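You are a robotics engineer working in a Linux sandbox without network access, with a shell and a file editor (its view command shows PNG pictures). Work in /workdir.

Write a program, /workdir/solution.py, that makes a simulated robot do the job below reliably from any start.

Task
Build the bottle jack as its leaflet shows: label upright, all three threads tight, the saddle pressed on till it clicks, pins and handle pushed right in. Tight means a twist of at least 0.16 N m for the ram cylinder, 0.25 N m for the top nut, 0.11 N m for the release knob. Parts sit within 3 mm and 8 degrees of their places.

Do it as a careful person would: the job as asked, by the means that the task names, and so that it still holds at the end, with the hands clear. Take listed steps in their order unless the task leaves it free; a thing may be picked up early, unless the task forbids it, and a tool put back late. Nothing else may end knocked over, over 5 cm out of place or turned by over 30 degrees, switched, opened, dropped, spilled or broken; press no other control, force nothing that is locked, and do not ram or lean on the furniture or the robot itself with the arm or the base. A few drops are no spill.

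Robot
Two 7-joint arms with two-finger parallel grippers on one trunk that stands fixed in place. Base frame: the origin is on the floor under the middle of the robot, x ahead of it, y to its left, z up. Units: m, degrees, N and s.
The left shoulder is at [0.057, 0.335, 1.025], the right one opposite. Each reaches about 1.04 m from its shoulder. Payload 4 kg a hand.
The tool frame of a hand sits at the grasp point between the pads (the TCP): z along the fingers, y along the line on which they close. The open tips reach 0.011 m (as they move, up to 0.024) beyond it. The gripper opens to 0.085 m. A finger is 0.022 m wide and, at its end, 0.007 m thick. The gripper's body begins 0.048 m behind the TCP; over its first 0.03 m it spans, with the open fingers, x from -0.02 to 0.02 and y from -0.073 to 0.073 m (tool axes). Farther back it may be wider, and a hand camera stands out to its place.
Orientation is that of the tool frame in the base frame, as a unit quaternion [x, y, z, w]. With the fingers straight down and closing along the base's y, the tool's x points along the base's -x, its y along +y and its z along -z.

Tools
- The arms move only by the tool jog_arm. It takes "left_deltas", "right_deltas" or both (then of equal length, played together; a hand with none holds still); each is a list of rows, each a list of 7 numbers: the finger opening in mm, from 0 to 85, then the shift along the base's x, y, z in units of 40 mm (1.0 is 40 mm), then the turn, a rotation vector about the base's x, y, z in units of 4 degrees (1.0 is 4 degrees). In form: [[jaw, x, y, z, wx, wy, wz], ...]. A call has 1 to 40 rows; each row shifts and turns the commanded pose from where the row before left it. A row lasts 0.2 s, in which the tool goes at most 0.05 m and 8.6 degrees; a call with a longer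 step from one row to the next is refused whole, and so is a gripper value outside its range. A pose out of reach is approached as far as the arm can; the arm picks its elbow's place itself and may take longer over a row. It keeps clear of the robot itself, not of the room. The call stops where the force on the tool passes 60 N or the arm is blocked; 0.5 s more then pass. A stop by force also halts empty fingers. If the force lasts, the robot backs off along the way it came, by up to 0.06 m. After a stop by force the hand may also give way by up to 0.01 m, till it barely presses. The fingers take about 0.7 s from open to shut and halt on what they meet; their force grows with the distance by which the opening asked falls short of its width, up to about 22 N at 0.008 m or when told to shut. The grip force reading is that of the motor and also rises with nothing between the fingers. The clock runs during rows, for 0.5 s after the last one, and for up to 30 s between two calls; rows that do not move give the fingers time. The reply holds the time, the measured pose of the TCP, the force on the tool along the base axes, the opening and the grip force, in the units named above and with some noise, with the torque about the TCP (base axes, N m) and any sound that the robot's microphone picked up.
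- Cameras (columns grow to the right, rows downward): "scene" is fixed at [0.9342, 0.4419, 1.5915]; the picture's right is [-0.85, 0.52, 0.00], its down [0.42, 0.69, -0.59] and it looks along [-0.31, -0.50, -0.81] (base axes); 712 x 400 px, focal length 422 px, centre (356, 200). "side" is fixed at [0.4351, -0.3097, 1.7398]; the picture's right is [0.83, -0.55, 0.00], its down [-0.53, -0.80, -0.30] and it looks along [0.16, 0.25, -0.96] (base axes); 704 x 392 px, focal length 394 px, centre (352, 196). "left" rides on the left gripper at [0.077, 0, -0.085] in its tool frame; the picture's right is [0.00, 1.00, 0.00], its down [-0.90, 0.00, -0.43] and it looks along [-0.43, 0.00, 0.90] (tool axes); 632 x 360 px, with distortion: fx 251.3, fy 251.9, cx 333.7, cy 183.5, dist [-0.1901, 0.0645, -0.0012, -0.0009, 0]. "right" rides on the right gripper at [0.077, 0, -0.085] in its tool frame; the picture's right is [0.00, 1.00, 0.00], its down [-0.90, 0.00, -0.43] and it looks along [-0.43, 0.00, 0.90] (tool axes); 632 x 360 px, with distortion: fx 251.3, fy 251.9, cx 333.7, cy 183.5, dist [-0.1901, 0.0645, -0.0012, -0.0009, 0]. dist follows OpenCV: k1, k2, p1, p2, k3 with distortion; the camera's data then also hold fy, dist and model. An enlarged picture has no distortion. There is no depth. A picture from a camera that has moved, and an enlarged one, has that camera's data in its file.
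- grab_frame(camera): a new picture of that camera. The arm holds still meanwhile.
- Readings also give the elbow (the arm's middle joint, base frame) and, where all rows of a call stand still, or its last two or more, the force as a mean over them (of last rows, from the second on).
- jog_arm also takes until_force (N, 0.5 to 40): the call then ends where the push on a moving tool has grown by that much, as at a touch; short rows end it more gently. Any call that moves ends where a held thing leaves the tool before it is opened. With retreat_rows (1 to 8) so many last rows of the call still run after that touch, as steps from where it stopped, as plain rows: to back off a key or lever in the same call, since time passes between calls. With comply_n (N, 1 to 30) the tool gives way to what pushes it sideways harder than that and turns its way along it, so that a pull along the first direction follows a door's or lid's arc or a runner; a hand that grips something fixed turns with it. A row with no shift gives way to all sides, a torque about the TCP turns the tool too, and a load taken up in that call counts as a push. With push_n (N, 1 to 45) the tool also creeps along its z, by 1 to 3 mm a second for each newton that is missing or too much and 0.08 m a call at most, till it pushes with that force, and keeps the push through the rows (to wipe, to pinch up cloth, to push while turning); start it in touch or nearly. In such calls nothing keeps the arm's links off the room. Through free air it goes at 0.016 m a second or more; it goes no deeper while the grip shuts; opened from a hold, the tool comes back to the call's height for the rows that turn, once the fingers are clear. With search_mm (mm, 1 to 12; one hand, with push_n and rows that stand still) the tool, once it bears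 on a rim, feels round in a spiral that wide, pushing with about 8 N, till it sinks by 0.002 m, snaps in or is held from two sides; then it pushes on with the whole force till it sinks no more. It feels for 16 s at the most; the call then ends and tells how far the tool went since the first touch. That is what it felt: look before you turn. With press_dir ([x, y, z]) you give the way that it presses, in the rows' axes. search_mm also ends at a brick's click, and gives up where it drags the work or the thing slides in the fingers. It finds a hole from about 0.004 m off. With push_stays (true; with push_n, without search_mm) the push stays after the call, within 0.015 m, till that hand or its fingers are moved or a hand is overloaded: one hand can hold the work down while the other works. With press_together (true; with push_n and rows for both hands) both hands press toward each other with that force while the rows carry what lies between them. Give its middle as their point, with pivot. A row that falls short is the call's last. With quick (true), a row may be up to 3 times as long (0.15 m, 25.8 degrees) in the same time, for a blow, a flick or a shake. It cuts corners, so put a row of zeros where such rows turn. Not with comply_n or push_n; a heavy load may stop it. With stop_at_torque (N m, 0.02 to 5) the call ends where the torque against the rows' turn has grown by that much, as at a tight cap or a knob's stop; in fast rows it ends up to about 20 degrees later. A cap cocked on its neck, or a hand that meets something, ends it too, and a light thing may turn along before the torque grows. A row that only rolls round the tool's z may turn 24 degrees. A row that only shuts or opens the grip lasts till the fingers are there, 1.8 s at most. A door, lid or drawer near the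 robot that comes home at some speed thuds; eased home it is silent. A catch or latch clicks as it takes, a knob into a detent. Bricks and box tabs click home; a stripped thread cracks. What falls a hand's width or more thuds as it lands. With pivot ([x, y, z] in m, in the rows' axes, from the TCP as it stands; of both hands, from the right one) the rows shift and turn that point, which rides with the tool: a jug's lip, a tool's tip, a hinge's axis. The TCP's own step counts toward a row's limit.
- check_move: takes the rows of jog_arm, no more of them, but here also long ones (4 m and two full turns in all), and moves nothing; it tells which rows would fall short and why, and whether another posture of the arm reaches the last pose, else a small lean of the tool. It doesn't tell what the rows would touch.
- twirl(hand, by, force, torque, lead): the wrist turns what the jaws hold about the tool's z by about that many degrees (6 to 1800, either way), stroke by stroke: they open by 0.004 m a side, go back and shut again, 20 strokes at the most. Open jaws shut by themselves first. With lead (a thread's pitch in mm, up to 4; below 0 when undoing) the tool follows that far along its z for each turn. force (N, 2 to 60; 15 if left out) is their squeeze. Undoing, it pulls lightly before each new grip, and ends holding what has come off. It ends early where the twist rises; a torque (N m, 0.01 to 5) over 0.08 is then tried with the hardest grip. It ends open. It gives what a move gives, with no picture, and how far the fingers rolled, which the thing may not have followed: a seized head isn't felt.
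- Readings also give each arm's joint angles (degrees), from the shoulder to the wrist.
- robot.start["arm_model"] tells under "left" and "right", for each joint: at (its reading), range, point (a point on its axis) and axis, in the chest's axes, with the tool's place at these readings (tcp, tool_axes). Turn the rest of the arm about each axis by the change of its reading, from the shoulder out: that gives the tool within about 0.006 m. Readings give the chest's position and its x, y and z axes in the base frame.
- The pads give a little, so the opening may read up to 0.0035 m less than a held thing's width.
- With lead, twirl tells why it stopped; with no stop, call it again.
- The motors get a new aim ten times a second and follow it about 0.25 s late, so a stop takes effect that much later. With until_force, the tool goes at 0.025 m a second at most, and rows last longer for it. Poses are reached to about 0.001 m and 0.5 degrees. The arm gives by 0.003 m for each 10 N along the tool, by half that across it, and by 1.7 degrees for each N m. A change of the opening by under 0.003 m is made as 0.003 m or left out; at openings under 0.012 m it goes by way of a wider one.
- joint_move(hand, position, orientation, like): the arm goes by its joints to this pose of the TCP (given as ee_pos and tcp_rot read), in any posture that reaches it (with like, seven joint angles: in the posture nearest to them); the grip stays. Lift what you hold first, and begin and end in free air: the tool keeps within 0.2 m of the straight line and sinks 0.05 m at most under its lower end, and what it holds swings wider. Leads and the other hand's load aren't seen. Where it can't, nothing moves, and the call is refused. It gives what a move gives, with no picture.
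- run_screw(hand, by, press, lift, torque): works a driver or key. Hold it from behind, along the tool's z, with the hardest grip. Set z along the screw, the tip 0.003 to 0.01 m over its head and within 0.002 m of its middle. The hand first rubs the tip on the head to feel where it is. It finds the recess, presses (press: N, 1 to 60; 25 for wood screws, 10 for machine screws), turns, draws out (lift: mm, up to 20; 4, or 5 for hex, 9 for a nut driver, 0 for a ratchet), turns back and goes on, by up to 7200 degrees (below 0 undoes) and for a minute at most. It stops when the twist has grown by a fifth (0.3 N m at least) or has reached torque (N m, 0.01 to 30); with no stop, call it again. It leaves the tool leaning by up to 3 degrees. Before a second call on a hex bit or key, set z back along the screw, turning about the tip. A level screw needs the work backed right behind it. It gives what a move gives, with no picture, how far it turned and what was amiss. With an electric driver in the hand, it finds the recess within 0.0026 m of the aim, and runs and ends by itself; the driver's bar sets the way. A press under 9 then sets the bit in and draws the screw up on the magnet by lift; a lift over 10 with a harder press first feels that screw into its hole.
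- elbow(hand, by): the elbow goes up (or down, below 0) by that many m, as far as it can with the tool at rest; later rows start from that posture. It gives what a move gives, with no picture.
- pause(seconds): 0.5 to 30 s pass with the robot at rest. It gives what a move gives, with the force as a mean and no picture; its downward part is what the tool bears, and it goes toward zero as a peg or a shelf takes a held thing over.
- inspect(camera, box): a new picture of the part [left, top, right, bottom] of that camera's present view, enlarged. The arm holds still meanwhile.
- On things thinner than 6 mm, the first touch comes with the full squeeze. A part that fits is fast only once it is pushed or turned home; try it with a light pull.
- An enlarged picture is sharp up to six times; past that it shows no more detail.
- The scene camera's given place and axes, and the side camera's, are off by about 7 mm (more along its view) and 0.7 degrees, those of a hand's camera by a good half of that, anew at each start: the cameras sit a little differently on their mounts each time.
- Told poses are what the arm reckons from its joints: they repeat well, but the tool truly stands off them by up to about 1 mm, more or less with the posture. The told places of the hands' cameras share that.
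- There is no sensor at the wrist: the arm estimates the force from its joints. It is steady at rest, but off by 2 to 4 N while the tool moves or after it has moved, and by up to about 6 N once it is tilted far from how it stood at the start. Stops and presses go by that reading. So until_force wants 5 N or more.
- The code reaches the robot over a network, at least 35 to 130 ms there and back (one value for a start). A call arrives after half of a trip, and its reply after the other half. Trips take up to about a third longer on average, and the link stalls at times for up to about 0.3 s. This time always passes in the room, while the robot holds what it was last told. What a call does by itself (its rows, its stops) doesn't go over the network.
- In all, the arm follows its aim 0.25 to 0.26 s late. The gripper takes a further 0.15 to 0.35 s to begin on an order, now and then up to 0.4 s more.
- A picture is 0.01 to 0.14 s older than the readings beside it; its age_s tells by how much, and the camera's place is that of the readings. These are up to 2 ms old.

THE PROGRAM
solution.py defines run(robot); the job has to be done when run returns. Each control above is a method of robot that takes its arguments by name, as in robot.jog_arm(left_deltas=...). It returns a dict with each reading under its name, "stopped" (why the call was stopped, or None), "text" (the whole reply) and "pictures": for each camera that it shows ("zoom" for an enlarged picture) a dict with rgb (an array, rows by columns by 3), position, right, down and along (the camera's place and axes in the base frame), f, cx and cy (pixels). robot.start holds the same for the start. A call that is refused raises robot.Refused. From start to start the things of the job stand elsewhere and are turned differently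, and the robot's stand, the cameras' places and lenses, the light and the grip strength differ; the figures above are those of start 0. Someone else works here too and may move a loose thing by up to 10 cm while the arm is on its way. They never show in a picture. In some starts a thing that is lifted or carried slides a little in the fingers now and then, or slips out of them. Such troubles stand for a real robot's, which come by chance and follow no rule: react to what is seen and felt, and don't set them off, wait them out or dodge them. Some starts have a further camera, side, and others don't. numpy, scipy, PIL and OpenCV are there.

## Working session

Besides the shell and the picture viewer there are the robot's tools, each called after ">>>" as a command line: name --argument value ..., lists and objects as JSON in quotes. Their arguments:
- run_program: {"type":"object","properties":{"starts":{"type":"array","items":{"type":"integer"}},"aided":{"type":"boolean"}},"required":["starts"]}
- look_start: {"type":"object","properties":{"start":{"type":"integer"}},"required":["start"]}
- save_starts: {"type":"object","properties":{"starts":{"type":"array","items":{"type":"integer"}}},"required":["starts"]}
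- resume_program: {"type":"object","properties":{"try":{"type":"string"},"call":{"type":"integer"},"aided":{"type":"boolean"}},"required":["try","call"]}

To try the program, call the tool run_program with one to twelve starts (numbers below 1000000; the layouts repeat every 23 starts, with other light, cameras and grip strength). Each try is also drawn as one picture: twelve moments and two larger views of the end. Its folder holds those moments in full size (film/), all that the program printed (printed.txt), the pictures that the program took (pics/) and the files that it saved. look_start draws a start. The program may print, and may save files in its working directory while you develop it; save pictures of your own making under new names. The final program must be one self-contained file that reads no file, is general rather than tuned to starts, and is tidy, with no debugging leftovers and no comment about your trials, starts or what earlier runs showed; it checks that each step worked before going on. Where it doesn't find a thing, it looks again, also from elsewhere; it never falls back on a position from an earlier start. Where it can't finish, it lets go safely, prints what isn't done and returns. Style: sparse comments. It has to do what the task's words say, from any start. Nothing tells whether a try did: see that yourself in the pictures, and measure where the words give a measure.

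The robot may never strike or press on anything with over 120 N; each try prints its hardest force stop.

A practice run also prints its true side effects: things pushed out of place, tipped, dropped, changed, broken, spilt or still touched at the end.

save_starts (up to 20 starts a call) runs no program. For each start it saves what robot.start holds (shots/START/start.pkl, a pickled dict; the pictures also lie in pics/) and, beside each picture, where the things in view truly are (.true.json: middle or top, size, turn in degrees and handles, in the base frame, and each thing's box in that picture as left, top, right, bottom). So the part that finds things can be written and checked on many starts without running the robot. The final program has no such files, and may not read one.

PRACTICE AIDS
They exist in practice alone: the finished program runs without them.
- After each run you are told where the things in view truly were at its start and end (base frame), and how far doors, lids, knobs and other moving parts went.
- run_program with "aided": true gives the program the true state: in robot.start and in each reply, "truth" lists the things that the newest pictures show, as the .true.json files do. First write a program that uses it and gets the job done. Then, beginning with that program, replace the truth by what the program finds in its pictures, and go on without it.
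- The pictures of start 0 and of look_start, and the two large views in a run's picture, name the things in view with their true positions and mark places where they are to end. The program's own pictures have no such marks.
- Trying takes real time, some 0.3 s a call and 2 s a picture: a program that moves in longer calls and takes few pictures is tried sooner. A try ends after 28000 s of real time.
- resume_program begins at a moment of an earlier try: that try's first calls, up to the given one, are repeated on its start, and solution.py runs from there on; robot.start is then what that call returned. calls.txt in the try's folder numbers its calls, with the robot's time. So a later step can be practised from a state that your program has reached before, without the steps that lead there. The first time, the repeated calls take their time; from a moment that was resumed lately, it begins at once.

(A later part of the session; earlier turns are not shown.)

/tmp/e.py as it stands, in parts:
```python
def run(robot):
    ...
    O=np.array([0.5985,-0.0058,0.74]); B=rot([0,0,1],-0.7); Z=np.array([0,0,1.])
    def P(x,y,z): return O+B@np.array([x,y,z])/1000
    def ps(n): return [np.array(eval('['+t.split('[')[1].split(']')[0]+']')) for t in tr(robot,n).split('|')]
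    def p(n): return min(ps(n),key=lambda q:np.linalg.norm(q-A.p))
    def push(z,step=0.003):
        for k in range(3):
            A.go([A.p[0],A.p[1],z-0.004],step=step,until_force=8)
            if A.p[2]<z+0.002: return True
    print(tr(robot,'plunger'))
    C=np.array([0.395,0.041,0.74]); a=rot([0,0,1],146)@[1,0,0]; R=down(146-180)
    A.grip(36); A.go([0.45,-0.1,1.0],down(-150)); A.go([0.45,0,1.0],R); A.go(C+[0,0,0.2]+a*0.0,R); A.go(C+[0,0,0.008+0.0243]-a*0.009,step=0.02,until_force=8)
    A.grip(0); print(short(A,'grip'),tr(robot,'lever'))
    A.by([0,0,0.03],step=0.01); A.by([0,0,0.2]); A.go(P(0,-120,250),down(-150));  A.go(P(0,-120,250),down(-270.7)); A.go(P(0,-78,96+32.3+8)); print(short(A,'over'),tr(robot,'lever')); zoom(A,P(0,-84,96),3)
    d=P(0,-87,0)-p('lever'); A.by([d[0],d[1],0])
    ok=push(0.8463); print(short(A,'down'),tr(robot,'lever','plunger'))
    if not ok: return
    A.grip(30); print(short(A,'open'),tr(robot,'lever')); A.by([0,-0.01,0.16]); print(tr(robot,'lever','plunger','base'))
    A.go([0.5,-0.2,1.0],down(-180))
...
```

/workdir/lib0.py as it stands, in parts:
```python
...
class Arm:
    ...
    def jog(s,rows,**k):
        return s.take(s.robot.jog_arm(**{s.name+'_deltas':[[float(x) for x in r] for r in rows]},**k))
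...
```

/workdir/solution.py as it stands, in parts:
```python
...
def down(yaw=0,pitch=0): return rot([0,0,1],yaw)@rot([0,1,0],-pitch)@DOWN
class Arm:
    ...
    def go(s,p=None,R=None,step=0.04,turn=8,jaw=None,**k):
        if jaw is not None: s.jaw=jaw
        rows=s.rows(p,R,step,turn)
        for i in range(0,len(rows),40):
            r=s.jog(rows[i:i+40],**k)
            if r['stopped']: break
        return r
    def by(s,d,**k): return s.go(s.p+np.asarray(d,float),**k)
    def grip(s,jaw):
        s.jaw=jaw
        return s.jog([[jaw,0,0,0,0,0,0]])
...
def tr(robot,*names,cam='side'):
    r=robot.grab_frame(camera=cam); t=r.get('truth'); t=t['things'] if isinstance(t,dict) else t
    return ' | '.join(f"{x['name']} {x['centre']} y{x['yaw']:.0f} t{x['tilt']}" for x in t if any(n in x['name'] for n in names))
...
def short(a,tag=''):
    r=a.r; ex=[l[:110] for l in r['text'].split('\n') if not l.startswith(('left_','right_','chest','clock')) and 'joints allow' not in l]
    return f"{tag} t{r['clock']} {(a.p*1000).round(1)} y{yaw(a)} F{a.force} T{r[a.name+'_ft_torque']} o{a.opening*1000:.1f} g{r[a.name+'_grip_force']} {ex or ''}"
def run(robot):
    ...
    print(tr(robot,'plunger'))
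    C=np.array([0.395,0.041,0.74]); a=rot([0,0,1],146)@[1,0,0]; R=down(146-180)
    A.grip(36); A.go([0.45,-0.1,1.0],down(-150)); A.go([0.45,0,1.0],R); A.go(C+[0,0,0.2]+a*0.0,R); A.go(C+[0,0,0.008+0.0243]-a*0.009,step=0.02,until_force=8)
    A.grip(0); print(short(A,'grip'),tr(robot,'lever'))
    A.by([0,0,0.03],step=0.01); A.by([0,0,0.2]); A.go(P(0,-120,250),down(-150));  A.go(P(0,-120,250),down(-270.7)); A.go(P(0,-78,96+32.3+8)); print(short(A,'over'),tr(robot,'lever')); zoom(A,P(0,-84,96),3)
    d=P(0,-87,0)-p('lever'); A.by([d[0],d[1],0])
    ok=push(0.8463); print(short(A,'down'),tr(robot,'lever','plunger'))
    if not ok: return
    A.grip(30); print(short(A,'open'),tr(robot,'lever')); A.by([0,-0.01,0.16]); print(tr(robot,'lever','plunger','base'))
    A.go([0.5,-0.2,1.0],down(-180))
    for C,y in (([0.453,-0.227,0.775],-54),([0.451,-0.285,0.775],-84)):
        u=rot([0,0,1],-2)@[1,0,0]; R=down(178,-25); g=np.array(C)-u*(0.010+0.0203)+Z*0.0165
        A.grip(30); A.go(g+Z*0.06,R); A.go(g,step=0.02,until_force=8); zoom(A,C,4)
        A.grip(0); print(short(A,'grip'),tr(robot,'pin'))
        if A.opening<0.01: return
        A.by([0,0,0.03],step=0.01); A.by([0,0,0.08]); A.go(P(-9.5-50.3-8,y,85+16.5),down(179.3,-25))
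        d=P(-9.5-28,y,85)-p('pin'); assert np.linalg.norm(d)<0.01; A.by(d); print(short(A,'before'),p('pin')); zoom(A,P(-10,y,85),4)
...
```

```bash
cd /workdir; cat src/00_head.py src/10_hand.py src/20_vision.py
```

```text
"""Builds the bottle jack with two arms, finding and checking every part by fitting its edges in pictures."""
from collections import namedtuple
from functools import lru_cache

import cv2
import numpy as np
from scipy.spatial.transform import Rotation

MM = 0.001
X, Y, Z = np.eye(3)


# ---------------------------------------------------------------- geometry

def unit(v):
    v = np.asarray(v, float)
    return v / np.maximum(np.linalg.norm(v, axis=-1, keepdims=True), 1e-12)


def norm(v):
    return float(np.linalg.norm(v))


def wrap(degrees, period=360):
    return (degrees + period / 2) % period - period / 2


def shift(x=0.0, y=0.0, z=0.0):
    T = np.eye(4)
    T[:3, 3] = x if np.ndim(x) else (x, y, z)
    return T


def mm(x=0.0, y=0.0, z=0.0):
    return shift(x * MM, y * MM, z * MM)


def turn(axis, degrees, about=(0, 0, 0)):
    T = np.eye(4)
    T[:3, :3] = cv2.Rodrigues(unit(axis) * np.radians(degrees))[0]
    T[:3, 3] = about - T[:3, :3] @ about
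    return T


def frame(p, y, z):
    """The pose at p with that z axis and a y axis as near to y as it can be."""
    z = unit(z)
    x = unit(np.cross(y, z))
    T = shift(p)
    T[:3, :3] = np.c_[x, np.cross(z, x), z]
    return T


def inv(T):
    out = np.eye(4)
    out[:3, :3] = T[:3, :3].T
    out[:3, 3] = -T[:3, :3].T @ T[:3, 3]
    return out


def apply(T, points):
    return np.asarray(points) @ T[:3, :3].T + T[:3, 3]


def pos(T):
    return T[:3, 3].copy()


def yaw_of(T):
    return np.degrees(np.arctan2(T[1, 0], T[0, 0]))


def angle(a, b):
    return float(np.degrees(np.arccos(np.clip(unit(a) @ unit(b), -1, 1))))


def rotvec(R):
    return Rotation.from_matrix(R[:3, :3]).as_rotvec()


def twist_of(T):
    return np.r_[T[:3, 3], rotvec(T)]


def from_twist(v):
    T = shift(v[:3])
    T[:3, :3] = cv2.Rodrigues(np.array(v[3:], float))[0]
    return T


def blend(A, B, t):
    T = from_twist(np.r_[0, 0, 0, rotvec(B[:3, :3] @ A[:3, :3].T) * t]) @ A
    T[:3, 3] = pos(A) + (pos(B) - pos(A)) * t
    return T


def apart(A, B):
    """Distance and angle in degrees between two poses."""
    return norm(pos(A) - pos(B)), np.degrees(norm(rotvec(inv(A) @ B)))


def slack(x, y, z, rx, ry, rz):
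    """How far a pose may be off along and about its own axes, in mm and degrees."""
    return np.r_[np.array([x, y, z]) * MM, np.radians([rx, ry, rz])]


EYE = np.eye(4)
ALONG_X = turn(Y, 90)
ALONG_Y = turn(X, -90)


class Solid:
    """A box (three half sizes) or a tube (inner radius, outer radius, half length) about the origin of T."""

    def __init__(self, T, size, tube=False):
        self.T, self.size, self.tube = T, np.asarray(size, float), tube
        self.radius = norm(self.size[1:] if tube else self.size)

    def moved(self, T):
        return Solid(T @ self.T, self.size, self.tube)

    def local(self, points):
        return (points - self.T[:3, 3]) @ self.T[:3, :3]

    def distance(self, points):
        p = self.local(points)
        if self.tube:
            inner, outer, half = self.size
            r = np.hypot(p[:, 0], p[:, 1])
            d = np.c_[np.maximum(r - outer, inner - r) if inner else r - outer, np.abs(p[:, 2]) - half]
        else:
            d = np.abs(p) - self.size
        return np.linalg.norm(np.maximum(d, 0), axis=1) + np.minimum(d.max(1), 0)

    def hides(self, points, eye, skin=0.7 * MM):
        p = self.local(points)
        d = self.local(eye) - p + 1e-12
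        axes = [2] if self.tube else [0, 1, 2]
        half = np.maximum(self.size[axes] - skin, 0.2 * MM)
        a, b = (-half - p[:, axes]) / d[:, axes], (half - p[:, axes]) / d[:, axes]
        near, far = np.maximum(np.minimum(a, b).max(1), 0), np.minimum(np.maximum(a, b).min(1), 1)
        if not self.tube:
            return near < far
        dd = (d[:, :2] ** 2).sum(1)
        mid = -(p[:, :2] * d[:, :2]).sum(1) / dd
        miss = (p[:, :2] ** 2).sum(1) - mid ** 2 * dd
        out = np.sqrt(np.maximum((self.size[1] - skin) ** 2 - miss, 0) / dd)
        near, far = np.maximum(near, mid - out), np.minimum(far, mid + out)
        if not self.size[0]:
            return near < far
        bore = np.sqrt(np.maximum((self.size[0] + skin) ** 2 - miss, 0) / dd)
        return (near < far) & ((near < mid - bore) | (far > mid + bore))

    def surface(self, spacing):
        def ticks(half):
            return np.linspace(-half, half, int(np.ceil(2 * half / spacing)) + 1)
        if not self.tube:
            grid = np.stack(np.meshgrid(*map(ticks, self.size)), -1).reshape(-1, 3)
            return apply(self.T, grid[(np.abs(grid) > self.size - 1e-9).any(1)])
        inner, outer, half = self.size
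        radii = (inner + outer) / 2 + ticks((outer - inner) / 2)
        circles = [(outer, z) for z in ticks(half)] + [(r, z) for r in radii[:-1] for z in (-half, half)]
        return apply(self.T, np.concatenate([circle(r, z, int(6.3 * r / spacing) + 1) for r, z in circles]))


def circle(r, z, count):
    a = np.arange(count) * 2 * np.pi / count
    return np.c_[r * np.cos(a), r * np.sin(a), np.full(count, z)]


def block(x0, x1, y0, y1, z0, z1, T=EYE):
    return Solid(T @ mm((x0 + x1) / 2, (y0 + y1) / 2, (z0 + z1) / 2), np.abs([x1 - x0, y1 - y0, z1 - z0]) * MM / 2)


def tube(inner, outer, z0, z1, T=EYE):
    return Solid(T @ mm(z=(z0 + z1) / 2), np.array([inner, outer, (z1 - z0) / 2]) * MM, True)


def hidden(points, eye, solids):
    out = np.zeros(len(points), bool)
    if not len(points):
        return out
    middle = points.mean(0)
    reach = np.sqrt(((points - middle) ** 2).sum(1).max())
    ray = eye - middle
    for s in solids:
        c = s.T[:3, 3] - middle
        if norm(c - ray * np.clip(c @ ray / (ray @ ray), 0, 1)) < reach + s.radius:
            out |= s.hides(points, eye)
    return out


Edges = namedtuple("Edges", "at along weight")


class Shape:
    """Surfaces, for their creases and outlines, and plain solids, for what they hide or hit. Sizes are in mm."""

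    def __init__(self, surfaces, solids):
        self.solids = solids
        self.at, self.along, self.length, self.left, self.right = map(np.concatenate, zip(*surfaces))
        self.sharp = (self.left * self.right).sum(1) < 0.85
        self.centre = (self.at.min(0) + self.at.max(0)) / 2
        self.radius = np.linalg.norm(self.at - self.centre, axis=1).max()
        self.hull = np.concatenate([s.surface(6 * MM) for s in solids] or [self.at])

    def placed(self, T):
        return [s.moved(T) for s in self.solids]

    def seen(self, T, eye, others=()):
        """The edges that show from eye, in the shape's own frame."""
        local = apply(inv(T), eye)
        ray = local - self.at
        a, b = (self.left * ray).sum(1) > 0, (self.right * ray).sum(1) > 0
        i = np.flatnonzero((a != b) | (self.sharp & a))
        i = i[~hidden(self.at[i], local, self.solids)]
        i = i[~hidden(apply(T, self.at[i]), eye, others)]
        return Edges(self.at[i], self.along[i], self.length[i] * np.where(a[i] != b[i], 1.0, 0.5))


def loft(rings, T=EYE, spacing=2.5 * MM):
    """Edge samples of the skin over closed rings, each with the normals of the faces on its two sides."""
    v = apply(T, np.array(rings) * MM)
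    nxt = np.roll(v, -1, 1)
    face = unit(np.cross(nxt[1:] - v[:-1], v[1:] - nxt[:-1]))
    start = np.r_[v[1:-1].reshape(-1, 3), v[:-1].reshape(-1, 3)]
    end = np.r_[nxt[1:-1].reshape(-1, 3), v[1:].reshape(-1, 3)]
    left = np.r_[face[:-1].reshape(-1, 3), face.reshape(-1, 3)]
    right = np.r_[face[1:].reshape(-1, 3), np.roll(face, 1, 1).reshape(-1, 3)]
    length = np.linalg.norm(end - start, axis=1)
    count = np.where((left * right).sum(1) < 0.9999, np.ceil(length / spacing), 0).astype(int)
    i = np.repeat(np.arange(len(count)), count)
    t = (np.arange(len(i)) - (np.cumsum(count) - count)[i] + 0.5) / count[i]
    return start[i] + (end - start)[i] * t[:, None], unit(end - start)[i], length[i] / count[i], left[i], right[i]


def lathe(profile, T=EYE, sides=48):
    """The profile (radius, height) runs outward along the bottom, up the outside and inward along the top."""
    return loft([circle(r, z, sides) for r, z in profile], T)


def prism(outline, z0, z1, bevel=0.0, T=EYE):
    outline = np.array(outline, float)
    middle = (outline.min(0) + outline.max(0)) / 2
    half = outline.max(0) - middle
    inset = middle + (outline - middle) * (1 - bevel / half)
    levels = [(outline * 0 + middle, z0), (inset, z0), (outline, z0 + bevel),
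              (outline, z1 - bevel), (inset, z1), (outline * 0 + middle, z1)]
    if not bevel:
        levels = levels[:2] + levels[4:]
    return loft([np.c_[o, np.full(len(o), z)] for o, z in levels], T)


def rectangle(x0, x1, y0, y1, radius=0.0):
    corners = [(x1 - radius, y1 - radius), (x0 + radius, y1 - radius), (x0 + radius, y0 + radius), (x1 - radius, y0 + radius)]
    arc = np.radians(np.linspace(0, 90, 7) if radius else [0])
    return [(x + radius * np.cos(a + k * np.pi / 2), y + radius * np.sin(a + k * np.pi / 2))
            for k, (x, y) in enumerate(corners) for a in arc]


def cross_hole(radius, half, bevel, T):
    return lathe([(radius + 2, half), (radius + bevel, half), (radius, half - bevel),
                  (radius, bevel - half), (radius + bevel, -half), (radius + 2, -half)], T, 32)


def torus(middle, thick):
    a = np.radians(np.arange(-1, 17) * 22.5)
    return lathe(np.c_[middle + thick * np.cos(a), thick * np.sin(a)])


# ---------------------------------------------------------------- the gripper

MOUNT = frame([0.077, 0, -0.0845], [-0.9026, 0, -0.4305], [-0.4305, 0, 0.9026])


def tip_reach(opening):
    """How far the fingertips stand beyond the TCP at that opening, in mm."""
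    return np.sqrt(57.5 ** 2 - (opening / 2 - 5.7) ** 2) - 33


def link(a, b, thick, wide):
    a, b = np.array([0, *a]), np.array([0, *b])
    return block(-thick, thick, -wide, wide, -thick / 2, norm(b - a) + thick / 2, frame(a * MM, X, b - a))


@lru_cache(None)
def gripper(opening):
    """Pads and the rest of the hand as solids in the tool frame; the opening is in whole mm."""
    y, tip = opening / 2, tip_reach(opening)
    knuckle = np.array([y + 7.5, tip - 44.5])
    swing = np.arctan2(37, 44) - np.arctan2(knuckle[0] - 13.2, knuckle[1] + 77.5)
    crank = np.array([30.6, -83.5]) + 31.8 * np.array([np.cos(swing - 0.13), np.sin(swing - 0.13)])
    pads = [block(-11, 11, y, y + 7.5, tip - 37.5, tip)]
    body = [block(-8, 8, y + 7, y + 13, tip - 40, tip - 9),
            block(-13.5, 13.5, y + 1, y + 29, tip - 56, tip - 38),
            link((13.2, -77.5), knuckle, 6, 19.5),
            link(crank, knuckle + (18, -6.5), 6, 14),
            link((30.6, -83.5), crank, 7, 10)]
    pads, body = ([s.moved(turn(Z, a)) for s in side for a in (0, 180)] for side in (pads, body))
    body += [block(-30, 30, -38, 38, -100, -64), tube(0, 43, -220, -88),
             block(30, 100, -24, 24, -128, -72), block(0, 85, -48, 48, -205, -140)]
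    return pads, body


def pad_faces(opening):
    """The light side faces of the pads, which the hand's camera always sees."""
    y, tip = opening / 2, tip_reach(opening)
    faces = [prism(rectangle(-tip, 37.5 - tip, a, a + 6.5), 10.9, 11, 0, ALONG_X) for a in (y + 1, -y - 7.5)]
    return Shape(faces, []).seen(EYE, pos(MOUNT))


# ---------------------------------------------------------------- pictures

def camera_pose(picture):
    return frame(picture["position"], picture["down"], picture["along"])


class View:
    """An undistorted picture with its camera's pose and the solids that stand in its way."""

    def __init__(self, picture, T, screens=()):
        self.rgb = picture["rgb"]
        self.f, self.centre = picture["f"], np.array([picture["cx"], picture["cy"]]) - 0.5
        self.T, self.screens = T, list(screens)
        self.size = np.array(self.rgb.shape[1::-1])
        self.levels = {}

    @property
    def eye(self):
        return self.T[:3, 3]

    def project(self, points):
        c = (points - self.eye) @ self.T[:3, :3]
        depth = np.maximum(c[..., 2], 0.01)
        return c[..., :2] / depth[..., None] * self.f + self.centre, depth

    def inside(self, uv, border=3):
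        return ((uv > border) & (uv < self.size - 1 - border)).all(-1)

    def on_plane(self, uv, z):
        ray = np.c_[(np.asarray(uv) - self.centre) / self.f, np.ones(len(uv))] @ self.T[:3, :3].T
        return self.eye + ray * ((z - self.eye[2]) / np.minimum(ray[:, 2], -1e-3))[:, None]

    def colours(self, points):
        uv = self.project(points)[0].astype(np.float32)
        return cv2.remap(self.rgb, uv[None], None, cv2.INTER_LINEAR, borderMode=cv2.BORDER_REPLICATE)[0].astype(float)

    def slopes(self, level):
        """Slopes of log brightness in each colour at half size per level, in units of the picture's grain."""
        if level not in self.levels:
            image = self.rgb.astype(np.float32)
            for _ in range(level):
                image = cv2.pyrDown(image)
            image = np.log(cv2.GaussianBlur(image, (0, 0), 0.6 if level else 1.0) + 30)
            gx, gy = (cv2.Sobel(image, cv2.CV_32F, k, 1 - k, scale=0.125) for k in (1, 0))
            grain = max(np.percentile(np.sqrt((gx * gx + gy * gy).sum(2)), 35), 0.003)
            self.levels[level] = gx / grain, gy / grain
        return self.levels[level]

    def lay(self, T, edges):
        """Where the edges fall in the picture: points, normals, depths and weights, and which fall inside."""
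        at = apply(T, edges.at)
        uv, depth = self.project(at)
        tangent = self.project(at + edges.along @ T[:3, :3].T * 1e-4)[0] - uv
        foreshortening = np.minimum(np.linalg.norm(tangent, axis=1) * depth / self.f / 1e-4, 1)
        normal = unit(tangent)[:, ::-1] * (1, -1)
        return uv, normal, depth, edges.weight * foreshortening, self.inside(uv) & (depth > 0.02)

    def search(self, uv, normal, spread):
        """The offset along each normal to the edge that the picture shows near it, and how sure that is."""
        level = int(np.clip(np.log2(max(spread, 1) / 1.8), 0, 3))
        scale = 2 ** level
        spread = max(spread / scale, 1.1)
        steps = np.arange(-int(2.5 * spread) - 2, int(2.5 * spread) + 3)
        line = uv[:, None] / scale + normal[:, None] * steps[:, None]
        tangent = (normal[:, ::-1] * (1, -1))[:, None]
        gx, gy = (sum(cv2.remap(g, (line + k * tangent).astype(np.float32), None, cv2.INTER_LINEAR)
                      for k in (-1.5, 0, 1.5)) / 3 for g in self.slopes(level))
        nx, ny = normal[:, None, None, 0], normal[:, None, None, 1]
        across = np.linalg.norm(gx * nx + gy * ny, axis=2)
        lengthwise = np.linalg.norm(gy * nx - gx * ny, axis=2)[:, 1:-1]
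        a, b, c = across[:, :-2], across[:, 1:-1], across[:, 2:]
        offset = steps[1:-1] + np.clip(0.5 * (c - a) / np.maximum(2 * b - a - c, 1e-6), -0.5, 0.5)
        clean = np.maximum(b - 1.5 * lengthwise, 0) * (b >= a) * (b > c)
        strength = clean ** 2 / (clean ** 2 + 9)
        near = strength * np.exp(-0.5 * (offset / spread) ** 2)
        pull = near * np.sqrt(clean)
        return scale * (pull * offset).sum(1) / (pull.sum(1) + 1e-9), near.max(1)


Fit = namedtuple("Fit", "T score length doubt")
COARSE = (4, 2.5, 1.5, 0.8, 0.45, 0.3)
FINE = (1.5, 0.8, 0.45, 0.3)


def match(view, T, edges, spread):
    """For each edge sample: how a small motion of the shape shifts it, how far off it is, its weight and sureness."""
    uv, normal, depth, weight, inside = view.lay(T, edges)
    if inside.sum() < 4:
        return np.zeros((0, 6)), np.zeros(0), np.zeros(0), np.zeros(0)
    uv, normal, depth, weight, at = (a[inside] for a in (uv, normal, depth, weight, edges.at))
    offset, sure = view.search(uv, normal, spread * view.f / np.median(depth))
    pull = np.c_[normal, -(normal * (uv - view.centre)).sum(1) / view.f] @ view.T[:3, :3].T @ T[:3, :3]
    return np.c_[pull, np.cross(at, pull)], offset * depth / view.f, weight, sure


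def solve(measure, T, give, spreads):
    """Moves T, held to its start by give, till the matches that measure(T, spread) lists agree."""
    start, stiffness = T, np.diag(1 / np.maximum(give, 1e-6) ** 2)
    for spread in np.repeat(spreads, 3) * MM:
        J, off, weight, sure = map(np.concatenate, zip(*measure(T, spread)))
        w = weight * sure / (6 * MM * spread ** 2)
        H = J.T @ (J * w[:, None]) + stiffness
        T = T @ from_twist(np.linalg.solve(H, J.T @ (w * off) - stiffness @ twist_of(inv(start) @ T)))
    score = float(weight @ sure / (weight.sum() + 5 * MM))
    return Fit(T, score, float(weight.sum()), np.sqrt(np.diag(np.linalg.inv(H))))


def fit(shape, T, views, give, others=(), spreads=COARSE):
    shown = {}

    def measure(T, spread):
        if spread not in shown:
            shown[spread] = [shape.seen(T, v.eye, [*v.screens, *others]) for v in views]
        return [match(v, T, edges, spread) for v, edges in zip(views, shown[spread])]
    return solve(measure, T, give, spreads)
```

>>> resume_program --try "runs/035_start14" --call 276 --aided true

```text
start 14: the program ran to its end; ended at 851 s after 124 calls; force stops 0; side effects: none; picture: runs/040_start14/film.png
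truly, at the start (base frame, m): tank o-ring middle [0.53, 0.159, 0.769], turned -90.0 degrees; oil tank middle [0.697, 0.04, 0.79], turned -44.0 degrees; jack ram middle [0.63, 0.255, 0.82], turned -90.0 degrees; wiper ring middle [0.542, 0.254, 0.769], turned -90.0 degrees; pump plunger middle [0.575, -0.228, 0.786], turned -92.0 degrees; pump lever middle [0.395, 0.041, 0.753], turned 146.0 degrees; clevis pin middle [0.453, -0.227, 0.775], turned -92.0 degrees; clevis pin middle [0.451, -0.285, 0.775], turned -92.0 degrees; jack handle middle [0.532, -0.357, 0.778], turned -2.0 degrees; ram cylinder middle [0.706, -0.113, 0.756], turned -48.0 degrees; top nut middle [0.47, -0.123, 0.753], turned -128.0 degrees; jack saddle middle [0.635, -0.23, 0.758], turned -92.0 degrees; release knob middle [0.62, -0.142, 0.753], turned 12.0 degrees; jack parts board middle [0.622, 0.203, 0.755], turned -90.0 degrees; jack parts board middle [0.534, -0.292, 0.759], turned -92.0 degrees; jack base middle [0.589, -0.04, 0.788], turned -90.0 degrees
truly, at the end (base frame, m): oil tank middle [0.607, -0.011, 0.813], turned -79.0 degrees; jack ram middle [0.607, -0.012, 0.83], turned -79.0 degrees; wiper ring middle [0.607, -0.012, 0.887], turned -78.0 degrees; pump plunger middle [0.575, -0.228, 0.786], turned -90.0 degrees; pump lever middle [0.623, -0.094, 0.814], turned -76.0 degrees; clevis pin middle [0.542, -0.087, 0.747], turned 3.0 degrees; clevis pin middle [0.516, -0.084, 0.747], turned -98.0 degrees; jack handle middle [0.604, -0.193, 0.768], turned -88.0 degrees; top nut middle [0.607, -0.012, 0.876], turned -172.0 degrees; jack saddle middle [0.607, -0.012, 0.905], turned -81.0 degrees; release knob middle [0.572, -0.063, 0.771], turned 81.0 degrees; jack base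 middle [0.603, -0.047, 0.788], turned -80.0 degrees; jack parts board middle [0.534, -0.293, 0.759], turned -92.0 degrees; o-ring carton middle [0.459, 0.426, 0.75], turned -4.0 degrees; paste tin middle [0.559, 0.426, 0.749], turned -90.0 degrees; jack parts board middle [0.622, 0.203, 0.755], turned -90.0 degrees
-91 t0
push6 t774.6 [548.2 -59.5 842.2] y179.4 F[-0.7  1.8 -0.7] T[-0.43, -0.09, -0.1] o0.0 g28.3  [ 0.567 -0.09   0.763] jack base [0.589, -0.04, 0.788] y-91 t0
grip t786.4 [ 420.9 -283.8  791.3] y178.0 F[-0.1  1.9  1.7] T[-0.48, 0.03, -0.1] o16.0 g35.4  clevis pin [0.567, -0.09, 0.763] y1 t15 | clevis pin [0.451, -0.285, 0.775] y-93 t1
before t795.3 [530.1 -89.3 842.3] y178.9 F[0.  1.  0.3] T[-0.3, 0.12, -0.14] o16.0 g34.6  [ 0.56  -0.09   0.826]
7 t797.6 [540.5 -88.4 841.2] y179.1 F[-1.   0.1 -0.4] T[-0.28, -0.16, -0.08] o16.0 g35.2 ['stopped in row 7 (right hand): the force on the tool changed by as much as was asked; the commanded pose now l'] [ 0.57  -0.088  0.825] pump lever [0.601, -0.09, 0.814] y-87 t28 | jack base [0.59, -0.04, 0.788] y-90 t0
7 t799.2 [541.5 -88.6 841.7] y179.0 F[-1.7  2.1  1. ] T[-0.54, -0.17, -0.22] o16.0 g34.9 ['stopped in row 3 (right hand): the force on the tool changed by as much as was asked; the commanded pose now l'] [ 0.571 -0.089  0.826] pump lever [0.601, -0.09, 0.814] y-87 t28 | jack base [0.59, -0.04, 0.788] y-90 t0
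10 t801.9 [562.8 -90.6 840.3] y179.0 F[-6.8 -0.4 -1.1] T[-0.48, -0.22, -0.42] o15.7 g34.4  [ 0.592 -0.091  0.827] pump lever [0.623, -0.094, 0.814] y-76 t28 | jack base [0.603, -0.047, 0.788] y-80 t0
push6 t809.2 [571.9 -89.1 841.9] y178.9 F[-0.7  1.3  0.8] T[-0.29, -0.15, -0.28] o0.0 g28.0  [ 0.587 -0.101  0.763] jack base [0.603, -0.047, 0.788] y-80 t0
grip t827.9 [ 501.5 -356.5  792.9] y-2.2 F[0.1 0.8 1. ] T[0.1, 0.03, 0.16] o15.1 g34.5  jack handle [0.532, -0.357, 0.778] y-2 t4
before t835.0 [ 597.  -215.4  844.3] y-90.6 F[0.5 0.4 5.4] T[-0.22, -0.08, -0.07] o15.1 g34.9  pump lever [0.623, -0.094, 0.814] y-76 t28 | jack handle [0.597, -0.245, 0.829] y-90 t4
7 t840.3 [ 595.4 -165.   840.6] y-90.6 F[ 0.  -1.2 -0.6] T[0.22, -0.25, -0.06] o15.1 g34.6  jack handle [0.595, -0.195, 0.825] y-91 t3 | jack base [0.603, -0.047, 0.788] y-80 t0
7 t841.2 [ 595.4 -165.2  840.7] y-90.6 F[ 0.  -1.1 -0.7] T[0.2, -0.25, -0.11] o15.1 g34.9  jack handle [0.595, -0.195, 0.826] y-91 t3 | jack base [0.603, -0.047, 0.788] y-80 t0
10 t842.2 [ 595.4 -165.2  840.7] y-90.6 F[-0.1 -1.1 -0.5] T[0.2, -0.27, -0.07] o15.1 g34.5  jack handle [0.595, -0.195, 0.826] y-91 t3 | jack base [0.603, -0.047, 0.788] y-80 t0
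pump plunger [0.575, -0.228, 0.786] y-90 t0 | pump lever [0.623, -0.094, 0.814] y-76 t28 | clevis pin [0.542, -0.087, 0.747] y3 t70 | clevis pin [0.516, -0.084, 0.747] y-98 t165 | jack handle [0.604, -0.193, 0.768] y-88 t64
```

```bash
cd /workdir; head -20 runs/040_start14/printed.txt | cut -c1-260; ls runs/035_start14; sed -n 265,310p runs/035_start14/calls.txt | cut -c1-140; cat runs/035_start14/printed.txt | cut -c1-220 | head -20
```

```text
pump plunger [0.575, -0.227, 0.786] y-92 t0
grip t724.3 [403.1  35.2 772.6] y-34.3 F[ 0.8  0.5 -0.6] T[-0.19, -0.19, -0.05] o19.3 g35.2  pump lever [0.395, 0.041, 0.753] y146 t0
over t736.6 [597.2 -83.9 875.6] y89.4 F[ 0.3  0.5 -0.7] T[-0.15, -0.07, 0.03] o19.3 g35.0  pump lever [0.597, -0.094, 0.855] y-91 t2
down t742.1 [597.7 -82.8 847. ] y89.4 F[-2.   0.3  6.1] T[-0.25, 0.02, 0.03] o19.3 g35.0  pump plunger [0.575, -0.227, 0.786] y-92 t0 | pump lever [0.598, -0.092, 0.825] y-90 t2
open t743.9 [597.8 -82.8 847. ] y89.4 F[ 0.7  1.5 -0.3] T[-0.37, -0.07, 0.0] o30.0 g0.0  pump lever [0.597, -0.09, 0.814] y-90 t28
pump plunger [0.575, -0.227, 0.786] y-92 t0 | pump lever [0.597, -0.09, 0.814] y-90 t28 | jack base [0.588, -0.04, 0.788] y-91 t0
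grip t756.3 [ 422.9 -226.5  792. ] y178.2 F[ 0.8  1.7 -0.1] T[-0.26, -0.01, -0.19] o16.0 g35.2  clevis pin [0.453, -0.227, 0.775] y-92 t0 | clevis pin [0.451, -0.285, 0.775] y-92 t0
before t761.9 [530.1 -60.  842.9] y179.3 F[-0.4  1.4 -0.8] T[-0.18, -0.28, -0.13] o16.0 g34.3  [ 0.56  -0.06   0.826]
7 t764.2 [542.3 -59.2 842.5] y179.4 F[-0.6  2.  -0.4] T[-0.35, -0.1, -0.18] o16.0 g35.1 ['stopped in row 7 (right hand): the force on the tool changed by as much as was asked; the commanded pose now l'] [ 0.572 -0.059  0.827] pump lever [0.597, -0.09, 0.814] y
7 t765.7 [542.8 -59.6 842.2] y179.3 F[-1.2  0.7 -0.9] T[-0.27, -0.07, -0.17] o16.0 g34.4 ['stopped in row 3 (right hand): the force on the tool changed by as much as was asked; the commanded pose now l'] [ 0.572 -0.059  0.828] pump lever [0.598, -0.09, 0.814] 
10 t767.5 [543.5 -59.8 842.1] y179.6 F[-0.5  1.1 -0.9] T[-0.37, 0.07, -0.15] o16.0 g34.6 ['stopped in row 4 (right hand): the force on the tool changed by as much as was asked; the commanded pose now l'] [ 0.572 -0.06   0.828] pump lever [0.599, -0.09, 0.814] 
push6 t774.6 [548.2 -59.5 842.2] y179.4 F[-0.7  1.8 -0.7] T[-0.43, -0.09, -0.1] o0.0 g28.3  [ 0.567 -0.09   0.763] jack base [0.589, -0.04, 0.788] y-91 t0
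grip t786.4 [ 420.9 -283.8  791.3] y178.0 F[-0.1  1.9  1.7] T[-0.48, 0.03, -0.1] o16.0 g35.4  clevis pin [0.567, -0.09, 0.763] y1 t15 | clevis pin [0.451, -0.285, 0.775] y-93 t1
before t795.3 [530.1 -89.3 842.3] y178.9 F[0.  1.  0.3] T[-0.3, 0.12, -0.14] o16.0 g34.6  [ 0.56  -0.09   0.826]
7 t797.6 [540.5 -88.4 841.2] y179.1 F[-1.   0.1 -0.4] T[-0.28, -0.16, -0.08] o16.0 g35.2 ['stopped in row 7 (right hand): the force on the tool changed by as much as was asked; the commanded pose now l'] [ 0.57  -0.088  0.825] pump lever [0.601, -0.09, 0.814] 
7 t799.2 [541.5 -88.6 841.7] y179.0 F[-1.7  2.1  1. ] T[-0.54, -0.17, -0.22] o16.0 g34.9 ['stopped in row 3 (right hand): the force on the tool changed by as much as was asked; the commanded pose now l'] [ 0.571 -0.089  0.826] pump lever [0.601, -0.09, 0.814] 
10 t801.9 [562.8 -90.6 840.3] y179.0 F[-6.8 -0.4 -1.1] T[-0.48, -0.22, -0.42] o15.7 g34.4  [ 0.592 -0.091  0.827] pump lever [0.623, -0.094, 0.814] y-76 t28 | jack base [0.603, -0.047, 0.788] y-80 t0
push6 t809.2 [571.9 -89.1 841.9] y178.9 F[-0.7  1.3  0.8] T[-0.29, -0.15, -0.28] o0.0 g28.0  [ 0.587 -0.101  0.763] jack base [0.603, -0.047, 0.788] y-80 t0
grip t827.9 [ 501.5 -356.5  792.9] y-2.2 F[0.1 0.8 1. ] T[0.1, 0.03, 0.16] o15.1 g34.5  jack handle [0.532, -0.357, 0.778] y-2 t4
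before t835.0 [ 597.  -215.4  844.3] y-90.6 F[0.5 0.4 5.4] T[-0.22, -0.08, -0.07] o15.1 g34.9  pump lever [0.623, -0.094, 0.814] y-76 t28 | jack handle [0.597, -0.245, 0.829] y-90 t4
calls.txt
film
film.png
pics
printed.txt
solution.py
265 690.7 s jog_arm
266 693.7 s jog_arm
267 695.2 s jog_arm
268 695.3 s inspect
269 695.4 s grab_frame
270 696.2 s jog_arm
271 701.0 s jog_arm
272 701.1 s grab_frame
273 701.3 s inspect
274 702.7 s jog_arm
275 702.8 s grab_frame
276 704.3 s jog_arm
277 705.5 s jog_arm
278 709.3 s jog_arm
279 713.0 s jog_arm
280 714.3 s jog_arm
281 721.5 s jog_arm
282 721.7 s inspect
283 722.9 s jog_arm
284 723.0 s grab_frame
285 724.5 s jog_arm
286 726.4 s jog_arm
287 730.1 s jog_arm
288 733.9 s jog_arm
289 735.3 s jog_arm
290 735.4 s grab_frame
291 735.6 s inspect
292 735.7 s grab_frame
293 736.5 s jog_arm
294 739.9 s jog_arm
295 740.0 s grab_frame
296 740.1 s inspect
297 741.4 s jog_arm
298 741.5 s grab_frame
299 743.3 s jog_arm
300 743.4 s grab_frame
301 746.4 s jog_arm
302 749.5 s jog_arm
303 752.5 s jog_arm
304 755.2 s jog_arm
305 755.4 s inspect
grip t685.1 [ 575.1 -228.8  832.6] y-92.3 F[ 1.1 -0.2 -0.3] T[0.05, 0.05, 0.1] o12.0 g35.1  pump plunger [0.575, -0.228, 0.786] y-92 t0
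down t701.0 [597.2 -89.6 842.5] y89.2 F[-0.5  1.1 -0.3] T[-0.22, -0.02, -0.04] o12.0 g34.6 ['stopped in row 18 (right hand): the force on the tool changed by as much as was asked; the commanded pose now '] pump plunger [
open t702.7 [597.2 -89.6 842.5] y89.2 F[ 0.4  1.1 -0.4] T[-0.25, -0.05, -0.03] o23.5 g0.1  pump plunger [0.597, -0.09, 0.796] y89 t0
grip t722.9 [397.   38.9 773. ] y-34.2 F[ 1.1  2.1 -0.4] T[-0.32, 0.0, -0.07] o21.3 g34.9  pump lever [0.395, 0.041, 0.753] y147 t0
over t735.3 [597.3 -90.6 874.8] y89.4 F[-0.6  0.5 -2.8] T[-0.1, -0.27, 0.1] o21.3 g35.4  pump lever [0.597, -0.093, 0.854] y-90 t3
down t739.9 [598.  -90.2 847.3] y89.4 F[-0.4  0.1 -0.2] T[-0.13, -0.14, 0.04] o21.3 g34.6 ['stopped in row 12 (right hand): the force on the tool changed by as much as was asked; the commanded pose now '] pump plunger [0
open t741.4 [598.  -90.2 847.3] y89.4 F[ 0.3  0.5 -0.7] T[-0.16, -0.12, 0.04] o35.6 g0.0  pump lever [0.597, -0.094, 0.826] y-90 t0
pump plunger [0.597, -0.09, 0.796] y90 t0 | pump lever [0.597, -0.094, 0.826] y-90 t0 | jack base [0.588, -0.04, 0.788] y-91 t0
```

```bash
cd /workdir; grep -n "def run" -A22 runs/035_start14/solution.py | cut -c1-250
```

```text
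94:def run(robot):
95-    A=Arm(robot,'right'); L=Arm(robot,'left')
96-    O=np.array([0.5985,-0.0058,0.74]); B=rot([0,0,1],-0.7)
97-    def P(x,y,z): return O+B@np.array([x,y,z])/1000
98-    def p(n): return np.array(eval('['+tr(robot,n).split('[')[1].split(']')[0]+']'))
99-    def push(z,step=0.003):
100-        for k in range(3):
101-            A.go([A.p[0],A.p[1],z-0.004],step=step,until_force=8)
102-            if A.p[2]<z+0.002: return True
103-    A.by([0,0,0.03]); C=np.array([0.575,-0.228,0.746]); R=down(-92)
104-    A.grip(30); A.go(C+[0,0,0.2],R); A.go(C+[0,0,0.062+0.0245],step=0.02,until_force=8)
105-    A.grip(0); print(short(A,'grip'),tr(robot,'plunger'))
106-    A.by([0,0,0.03],step=0.01); A.by([0,0,0.1]); A.go(A.p,down(-180)); A.go(A.p,down(-270.7)); A.go(P(0,-84,56+86.5+8)); zoom(A,P(0,-84,60),4)
107-    d=P(0,-84,0)-p('plunger'); A.by([d[0],d[1],0])
108-    ok=push(0.8425); print(short(A,'down'),tr(robot,'plunger')); zoom(A,P(0,-84,80),4)
109-    if not ok: return
110-    A.grip(24); print(short(A,'open'),tr(robot,'plunger')); A.by([0,0,0.16])
111-    C=np.array([0.395,0.041,0.74]); a=rot([0,0,1],146)@[1,0,0]; R=down(146-180)
112-    A.grip(36); A.go([0.45,-0.1,1.0],down(-150)); A.go([0.45,0,1.0],R); A.go(C+[0,0,0.2]+a*0.0,R); A.go(C+[0,0,0.008+0.0243]-a*0.003,step=0.02,until_force=8); zoom(A,C,3)
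113-    A.grip(0); print(short(A,'grip'),tr(robot,'lever'))
114-    A.by([0,0,0.03],step=0.01); A.by([0,0,0.2]); A.go(P(0,-84,250),down(-150));  A.go(P(0,-84,250),down(-270.7)); A.go(P(0,-84,96+32.3+8)); print(short(A,'over'),tr(robot,'lever')); zoom(A,P(0,-84,96),3)
115-    d=P(0,-87,0)-p('lever'); A.by([d[0],d[1],0])
116-    ok=push(0.8463); print(short(A,'down'),tr(robot,'lever','plunger')); zoom(A,P(0,-84,90),3)
```

```bash
cd /workdir; python3 - <<'E'
s=open('/tmp/e.py').read() if __import__('os').path.exists('/tmp/e.py') else None
src=open('solution.py').read()
add='''    for k in range(3):
        if p('plunger')[1]>-0.15: break
        C=np.array([0.575,-0.228,0.746]); R=down(-92)
        A.go([0.575,-0.228,0.99],down(-180)); A.grip(30); A.go(C+[0,0,0.2],R); A.go(C+[0,0,0.062+0.0245],step=0.02,until_force=8)
        A.grip(0); print(short(A,'grip'),tr(robot,'plunger'))
        A.by([0,0,0.03],step=0.01); A.by([0,0,0.1]); A.go(A.p,down(-180)); A.go(A.p,down(-270.7)); A.go(P(0,-84,56+86.5+8))
        if A.opening<0.005: continue
        d=P(0,-84,0)-p('plunger'); A.by([d[0],d[1],0])
        ok=push(0.8425); print(short(A,'down'),tr(robot,'plunger'))
        A.grip(24); A.by([0,0,0.16])
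'''
src=src.replace("    print(tr(robot,'plunger'))\n",add)
open('solution.py','w').write(src)
E
```

```text
(no output)
```

>>> resume_program --try "runs/035_start14" --call 276 --aided true

```text
start 14: the program ran to its end; ended at 778 s after 39 calls; force stops 0; side effects: bj lever is still touched; picture: runs/041_start14/film.png
truly, at the start (base frame, m): tank o-ring middle [0.53, 0.159, 0.769], turned -90.0 degrees; oil tank middle [0.697, 0.04, 0.79], turned -44.0 degrees; jack ram middle [0.63, 0.255, 0.82], turned -90.0 degrees; wiper ring middle [0.542, 0.254, 0.769], turned -90.0 degrees; pump plunger middle [0.575, -0.228, 0.786], turned -92.0 degrees; pump lever middle [0.395, 0.041, 0.753], turned 146.0 degrees; clevis pin middle [0.453, -0.227, 0.775], turned -92.0 degrees; clevis pin middle [0.451, -0.285, 0.775], turned -92.0 degrees; jack handle middle [0.532, -0.357, 0.778], turned -2.0 degrees; ram cylinder middle [0.706, -0.113, 0.756], turned -48.0 degrees; top nut middle [0.47, -0.123, 0.753], turned -128.0 degrees; jack saddle middle [0.635, -0.23, 0.758], turned -92.0 degrees; release knob middle [0.62, -0.142, 0.753], turned 12.0 degrees; jack parts board middle [0.622, 0.203, 0.755], turned -90.0 degrees; jack parts board middle [0.534, -0.292, 0.759], turned -92.0 degrees; jack base middle [0.589, -0.04, 0.788], turned -90.0 degrees
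truly, at the end (base frame, m): oil tank middle [0.599, -0.005, 0.813], turned -91.0 degrees; jack ram middle [0.599, -0.006, 0.83], turned -91.0 degrees; wiper ring middle [0.599, -0.006, 0.887], turned -90.0 degrees; pump plunger middle [0.597, -0.09, 0.796], turned 90.0 degrees; pump lever middle [0.599, -0.093, 0.849], turned -90.0 degrees; clevis pin middle [0.453, -0.227, 0.775], turned -92.0 degrees; clevis pin middle [0.451, -0.285, 0.775], turned -92.0 degrees; jack handle middle [0.532, -0.357, 0.778], turned -2.0 degrees; top nut middle [0.599, -0.006, 0.876], turned 176.0 degrees; jack saddle middle [0.599, -0.006, 0.905], turned -92.0 degrees; release knob middle [0.555, -0.049, 0.771], turned 69.0 degrees; jack base middle [0.588, -0.04, 0.788], turned -91.0 degrees; jack parts board middle [0.534, -0.292, 0.759], turned -92.0 degrees; bottle jack leaflet middle [0.897, -0.107, 0.873], turned -88.0 degrees; jack parts board middle [0.622, 0.203, 0.755], turned -90.0 degrees; o-ring carton middle [0.459, 0.426, 0.75], turned -4.0 degrees
grip t719.2 [ 573.9 -227.8  833. ] y-92.1 F[0.6 1.  0. ] T[-0.11, -0.03, 0.13] o12.0 g34.7  pump plunger [0.574, -0.227, 0.786] y-92 t1
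down t736.0 [597.1 -88.9 842.7] y89.6 F[-2.2 -0.6  5.2] T[-0.23, -0.07, 0.13] o12.0 g34.6  pump plunger [0.597, -0.089, 0.796] y90 t1
grip t759.6 [402.3  36.4 772.2] y-33.9 F[0.5 0.4 0.3] T[-0.04, 0.07, 0.02] o19.3 g35.1  pump lever [0.395, 0.041, 0.753] y146 t0
over t771.7 [598.1 -83.5 876.7] y89.5 F[ 1.  -0.4 -1.8] T[0.01, -0.1, -0.26] o19.3 g35.0  pump lever [0.597, -0.091, 0.854] y-90 t2
down t777.6 [598.9 -84.9 870.5] y89.5 F[ 0.2  1.5 -0.5] T[-0.29, 0.03, -0.06] o19.3 g34.3 ['stopped in row 4 (right hand): the force on the tool changed by as much as was asked; the commanded pose now l'] pump plunger [0.597, -0.09, 0.796] y90 t0 | pump lever [0.599, -0.093, 0.849] y-90 t2
```

```bash
cd /workdir; tail -3 runs/041_start14/calls.txt; python3 - <<'E'
src=open('solution.py').read()
a=src.index("    for k in range(3):\n        if p('plunger')"); b=src.index("    A.grip(30); print(short(A,'open'),tr(robot,'lever'))")
add='''    A.jaw=0
    r=A.jog([[0,0,0,0,0,0,0]]*3,push_n=10,search_mm=3); print(short(A,'search'),r['text'][-400:],tr(robot,'lever','base'))
    ok=push(0.8463); print(short(A,'down'),tr(robot,'lever','plunger'))
    if not ok: return
'''
src=src[:a]+add+src[b:]
open('solution.py','w').write(src)
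E
sed -n 1,25p lib0.py
```

```text
313 776.2 s jog_arm
314 777.6 s jog_arm
315 777.7 s grab_frame
import numpy as np, json, pickle
from scipy.spatial.transform import Rotation as Rot
np.set_printoptions(precision=4, suppress=True, linewidth=200)
def unit(v):
    v=np.asarray(v,float); return v/np.linalg.norm(v)
def rot(axis,deg): return Rot.from_rotvec(unit(axis)*np.radians(deg)).as_matrix()
DOWN=np.diag([-1.,1,-1])
def down(yaw=0,pitch=0): return rot([0,0,1],yaw)@rot([0,1,0],-pitch)@DOWN
class Arm:
    def __init__(s,robot,name):
        s.robot=robot; s.name=name; s.take(robot.start); s.jaw=s.opening*1000
        s.jaw=min(85,s.jaw)
    def take(s,r):
        n=s.name; s.r=r
        s.p=np.array(r[n+'_ee_pos']); s.R=Rot.from_quat(r[n+'_tcp_rot']).as_matrix()
        s.opening=r[n+'_opening']; s.force=np.array(r[n+'_contact_force']); s.q=np.array(r[n+'_joint angles'])
        return r
    def say(s,tag=''):
        r=s.r;n=s.name
        print(tag,'t',r['clock'],'p',s.p,'rv',np.degrees(Rot.from_matrix(s.R@DOWN.T).as_rotvec()).round(2),'F',s.force,'T',r[n+'_ft_torque'],'open',s.opening,'gf',r[n+'_grip_force'],'q',s.q,'stop',r['stopped'])
        ex=[l for l in r['text'].split('\n') if not l.startswith(('left_','right_','chest','clock'))]
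        if ex: print('    >>',ex)
    def jog(s,rows,**k):
        return s.take(s.robot.jog_arm(**{s.name+'_deltas':[[float(x) for x in r] for r in rows]},**k))
    def rows(s,p=None,R=None,step=0.04,turn=8,n=1):
```

>>> resume_program --try "runs/041_start14" --call 314 --aided true

```text
start 14: the program crashed; ended at 838 s after 46 calls; force stops 0; side effects: none; picture: runs/042_start14/film.png
truly, at the start (base frame, m): tank o-ring middle [0.53, 0.159, 0.769], turned -90.0 degrees; oil tank middle [0.697, 0.04, 0.79], turned -44.0 degrees; jack ram middle [0.63, 0.255, 0.82], turned -90.0 degrees; wiper ring middle [0.542, 0.254, 0.769], turned -90.0 degrees; pump plunger middle [0.575, -0.228, 0.786], turned -92.0 degrees; pump lever middle [0.395, 0.041, 0.753], turned 146.0 degrees; clevis pin middle [0.453, -0.227, 0.775], turned -92.0 degrees; clevis pin middle [0.451, -0.285, 0.775], turned -92.0 degrees; jack handle middle [0.532, -0.357, 0.778], turned -2.0 degrees; ram cylinder middle [0.706, -0.113, 0.756], turned -48.0 degrees; top nut middle [0.47, -0.123, 0.753], turned -128.0 degrees; jack saddle middle [0.635, -0.23, 0.758], turned -92.0 degrees; release knob middle [0.62, -0.142, 0.753], turned 12.0 degrees; jack parts board middle [0.622, 0.203, 0.755], turned -90.0 degrees; jack parts board middle [0.534, -0.292, 0.759], turned -92.0 degrees; jack base middle [0.589, -0.04, 0.788], turned -90.0 degrees
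truly, at the end (base frame, m): oil tank middle [0.599, -0.005, 0.813], turned -91.0 degrees; jack ram middle [0.599, -0.006, 0.83], turned -91.0 degrees; wiper ring middle [0.599, -0.006, 0.887], turned -90.0 degrees; pump plunger middle [0.597, -0.089, 0.796], turned 89.0 degrees; pump lever middle [0.597, -0.094, 0.826], turned -91.0 degrees; clevis pin middle [0.598, -0.06, 0.824], turned -91.0 degrees; clevis pin middle [0.515, -0.094, 0.747], turned -117.0 degrees; jack handle middle [0.532, -0.357, 0.778], turned -2.0 degrees; top nut middle [0.599, -0.006, 0.876], turned 176.0 degrees; jack saddle middle [0.599, -0.006, 0.905], turned -92.0 degrees; release knob middle [0.555, -0.049, 0.771], turned 69.0 degrees; jack base middle [0.588, -0.04, 0.788], turned -91.0 degrees; jack parts board middle [0.534, -0.292, 0.759], turned -92.0 degrees; jack parts board middle [0.622, 0.203, 0.755], turned -90.0 degrees; o-ring carton middle [0.459, 0.426, 0.75], turned -4.0 degrees; paste tin middle [0.559, 0.426, 0.749], turned -90.0 degrees
.0012, -0.0013, -0.0222]', 'stopped in row 3 (right hand): it sank and bears again, or is held from two sides; the commanded pose is now t'] ight_elbow: [0.3221, -0.144, 1.2959]
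right joints allow a turn about the tool's z of: [90.0, -320.0]
the right tool went since the first touch: [-0.0012, -0.0013, -0.0222]
chest position: [-0.0002, 0.0, 1.0248]
chest axes: [[1.0, 0.0, 0.0], [0.0, 1.0, 0.0], [0.0, 0.0, 1.0]]
stopped in row 3 (right hand): it sank and bears again, or is held from two sides; the commanded pose is now the measured one pump lever [0.597, -0.094, 0.826] y-90 t0 | jack base [0.588, -0.04, 0.788] y-91 t0
down t790.5 [597.9 -86.1 845.8] y89.7 F[-0.5  0.   3.6] T[-0.11, 0.04, -0.06] o19.3 g34.8  pump plunger [0.597, -0.09, 0.796] y90 t0 | pump lever [0.598, -0.094, 0.826] y-90 t0
open t792.3 [597.8 -86.2 845.8] y89.7 F[ 0.3  0.4 -0.5] T[-0.04, 0.02, -0.01] o30.0 g0.1  pump lever [0.597, -0.094, 0.826] y-90 t0
pump plunger [0.597, -0.09, 0.796] y90 t0 | pump lever [0.597, -0.094, 0.826] y-90 t0 | jack base [0.588, -0.04, 0.788] y-91 t0
grip t804.6 [ 423.4 -227.1  791.1] y178.2 F[-1.1  1.1  1.4] T[-0.38, -0.15, 0.06] o16.0 g34.9  clevis pin [0.453, -0.227, 0.775] y-91 t0 | clevis pin [0.451, -0.285, 0.775] y-92 t0
before t810.2 [530.8 -60.  841. ] y179.3 F[ 1.5  1.5 -0.1] T[-0.37, 0.03, -0.29] o16.0 g34.9  [ 0.561 -0.06   0.825]
7 t813.8 [566.9 -60.1 841.4] y179.2 F[0.  2.3 0. ] T[-0.57, -0.08, -0.16] o16.0 g35.0  [ 0.597 -0.06   0.825] pump lever [0.597, -0.094, 0.826] y-90 t0 | jack base [0.588, -0.04, 0.788] y-91 t0
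push6 t820.1 [558.6 -60.  841.1] y179.2 F[-1.5  0.8  0.5] T[-0.31, -0.11, -0.1] o0.0 g25.5 ['stopped in row 9 (right hand): the force on the tool changed by as much as was asked; the commanded pose now l'] [ 0.598 -0.06   0.824] jack base [0.588, -0.04, 0.788] y-91 t0
grip t832.0 [ 420.6 -284.8  792. ] y178.0 F[-1.1  0.3 -0.8] T[-0.06, -0.2, 0.17] o16.0 g34.3  clevis pin [0.598, -0.06, 0.824] y-91 t0 | clevis pin [0.451, -0.285, 0.775] y-91 t0
Traceback (most recent call last):
  File "solution.py", line 116, in run
    d=P(-9.5-28,y,85)-p('pin'); assert np.linalg.norm(d)<0.01; A.by(d); print(short(A,'before'),p('pin')); zoom(A,P(-10,y,85),4)
                                       ^^^^^^^^^^^^^^^^^^^^^^
AssertionError
```

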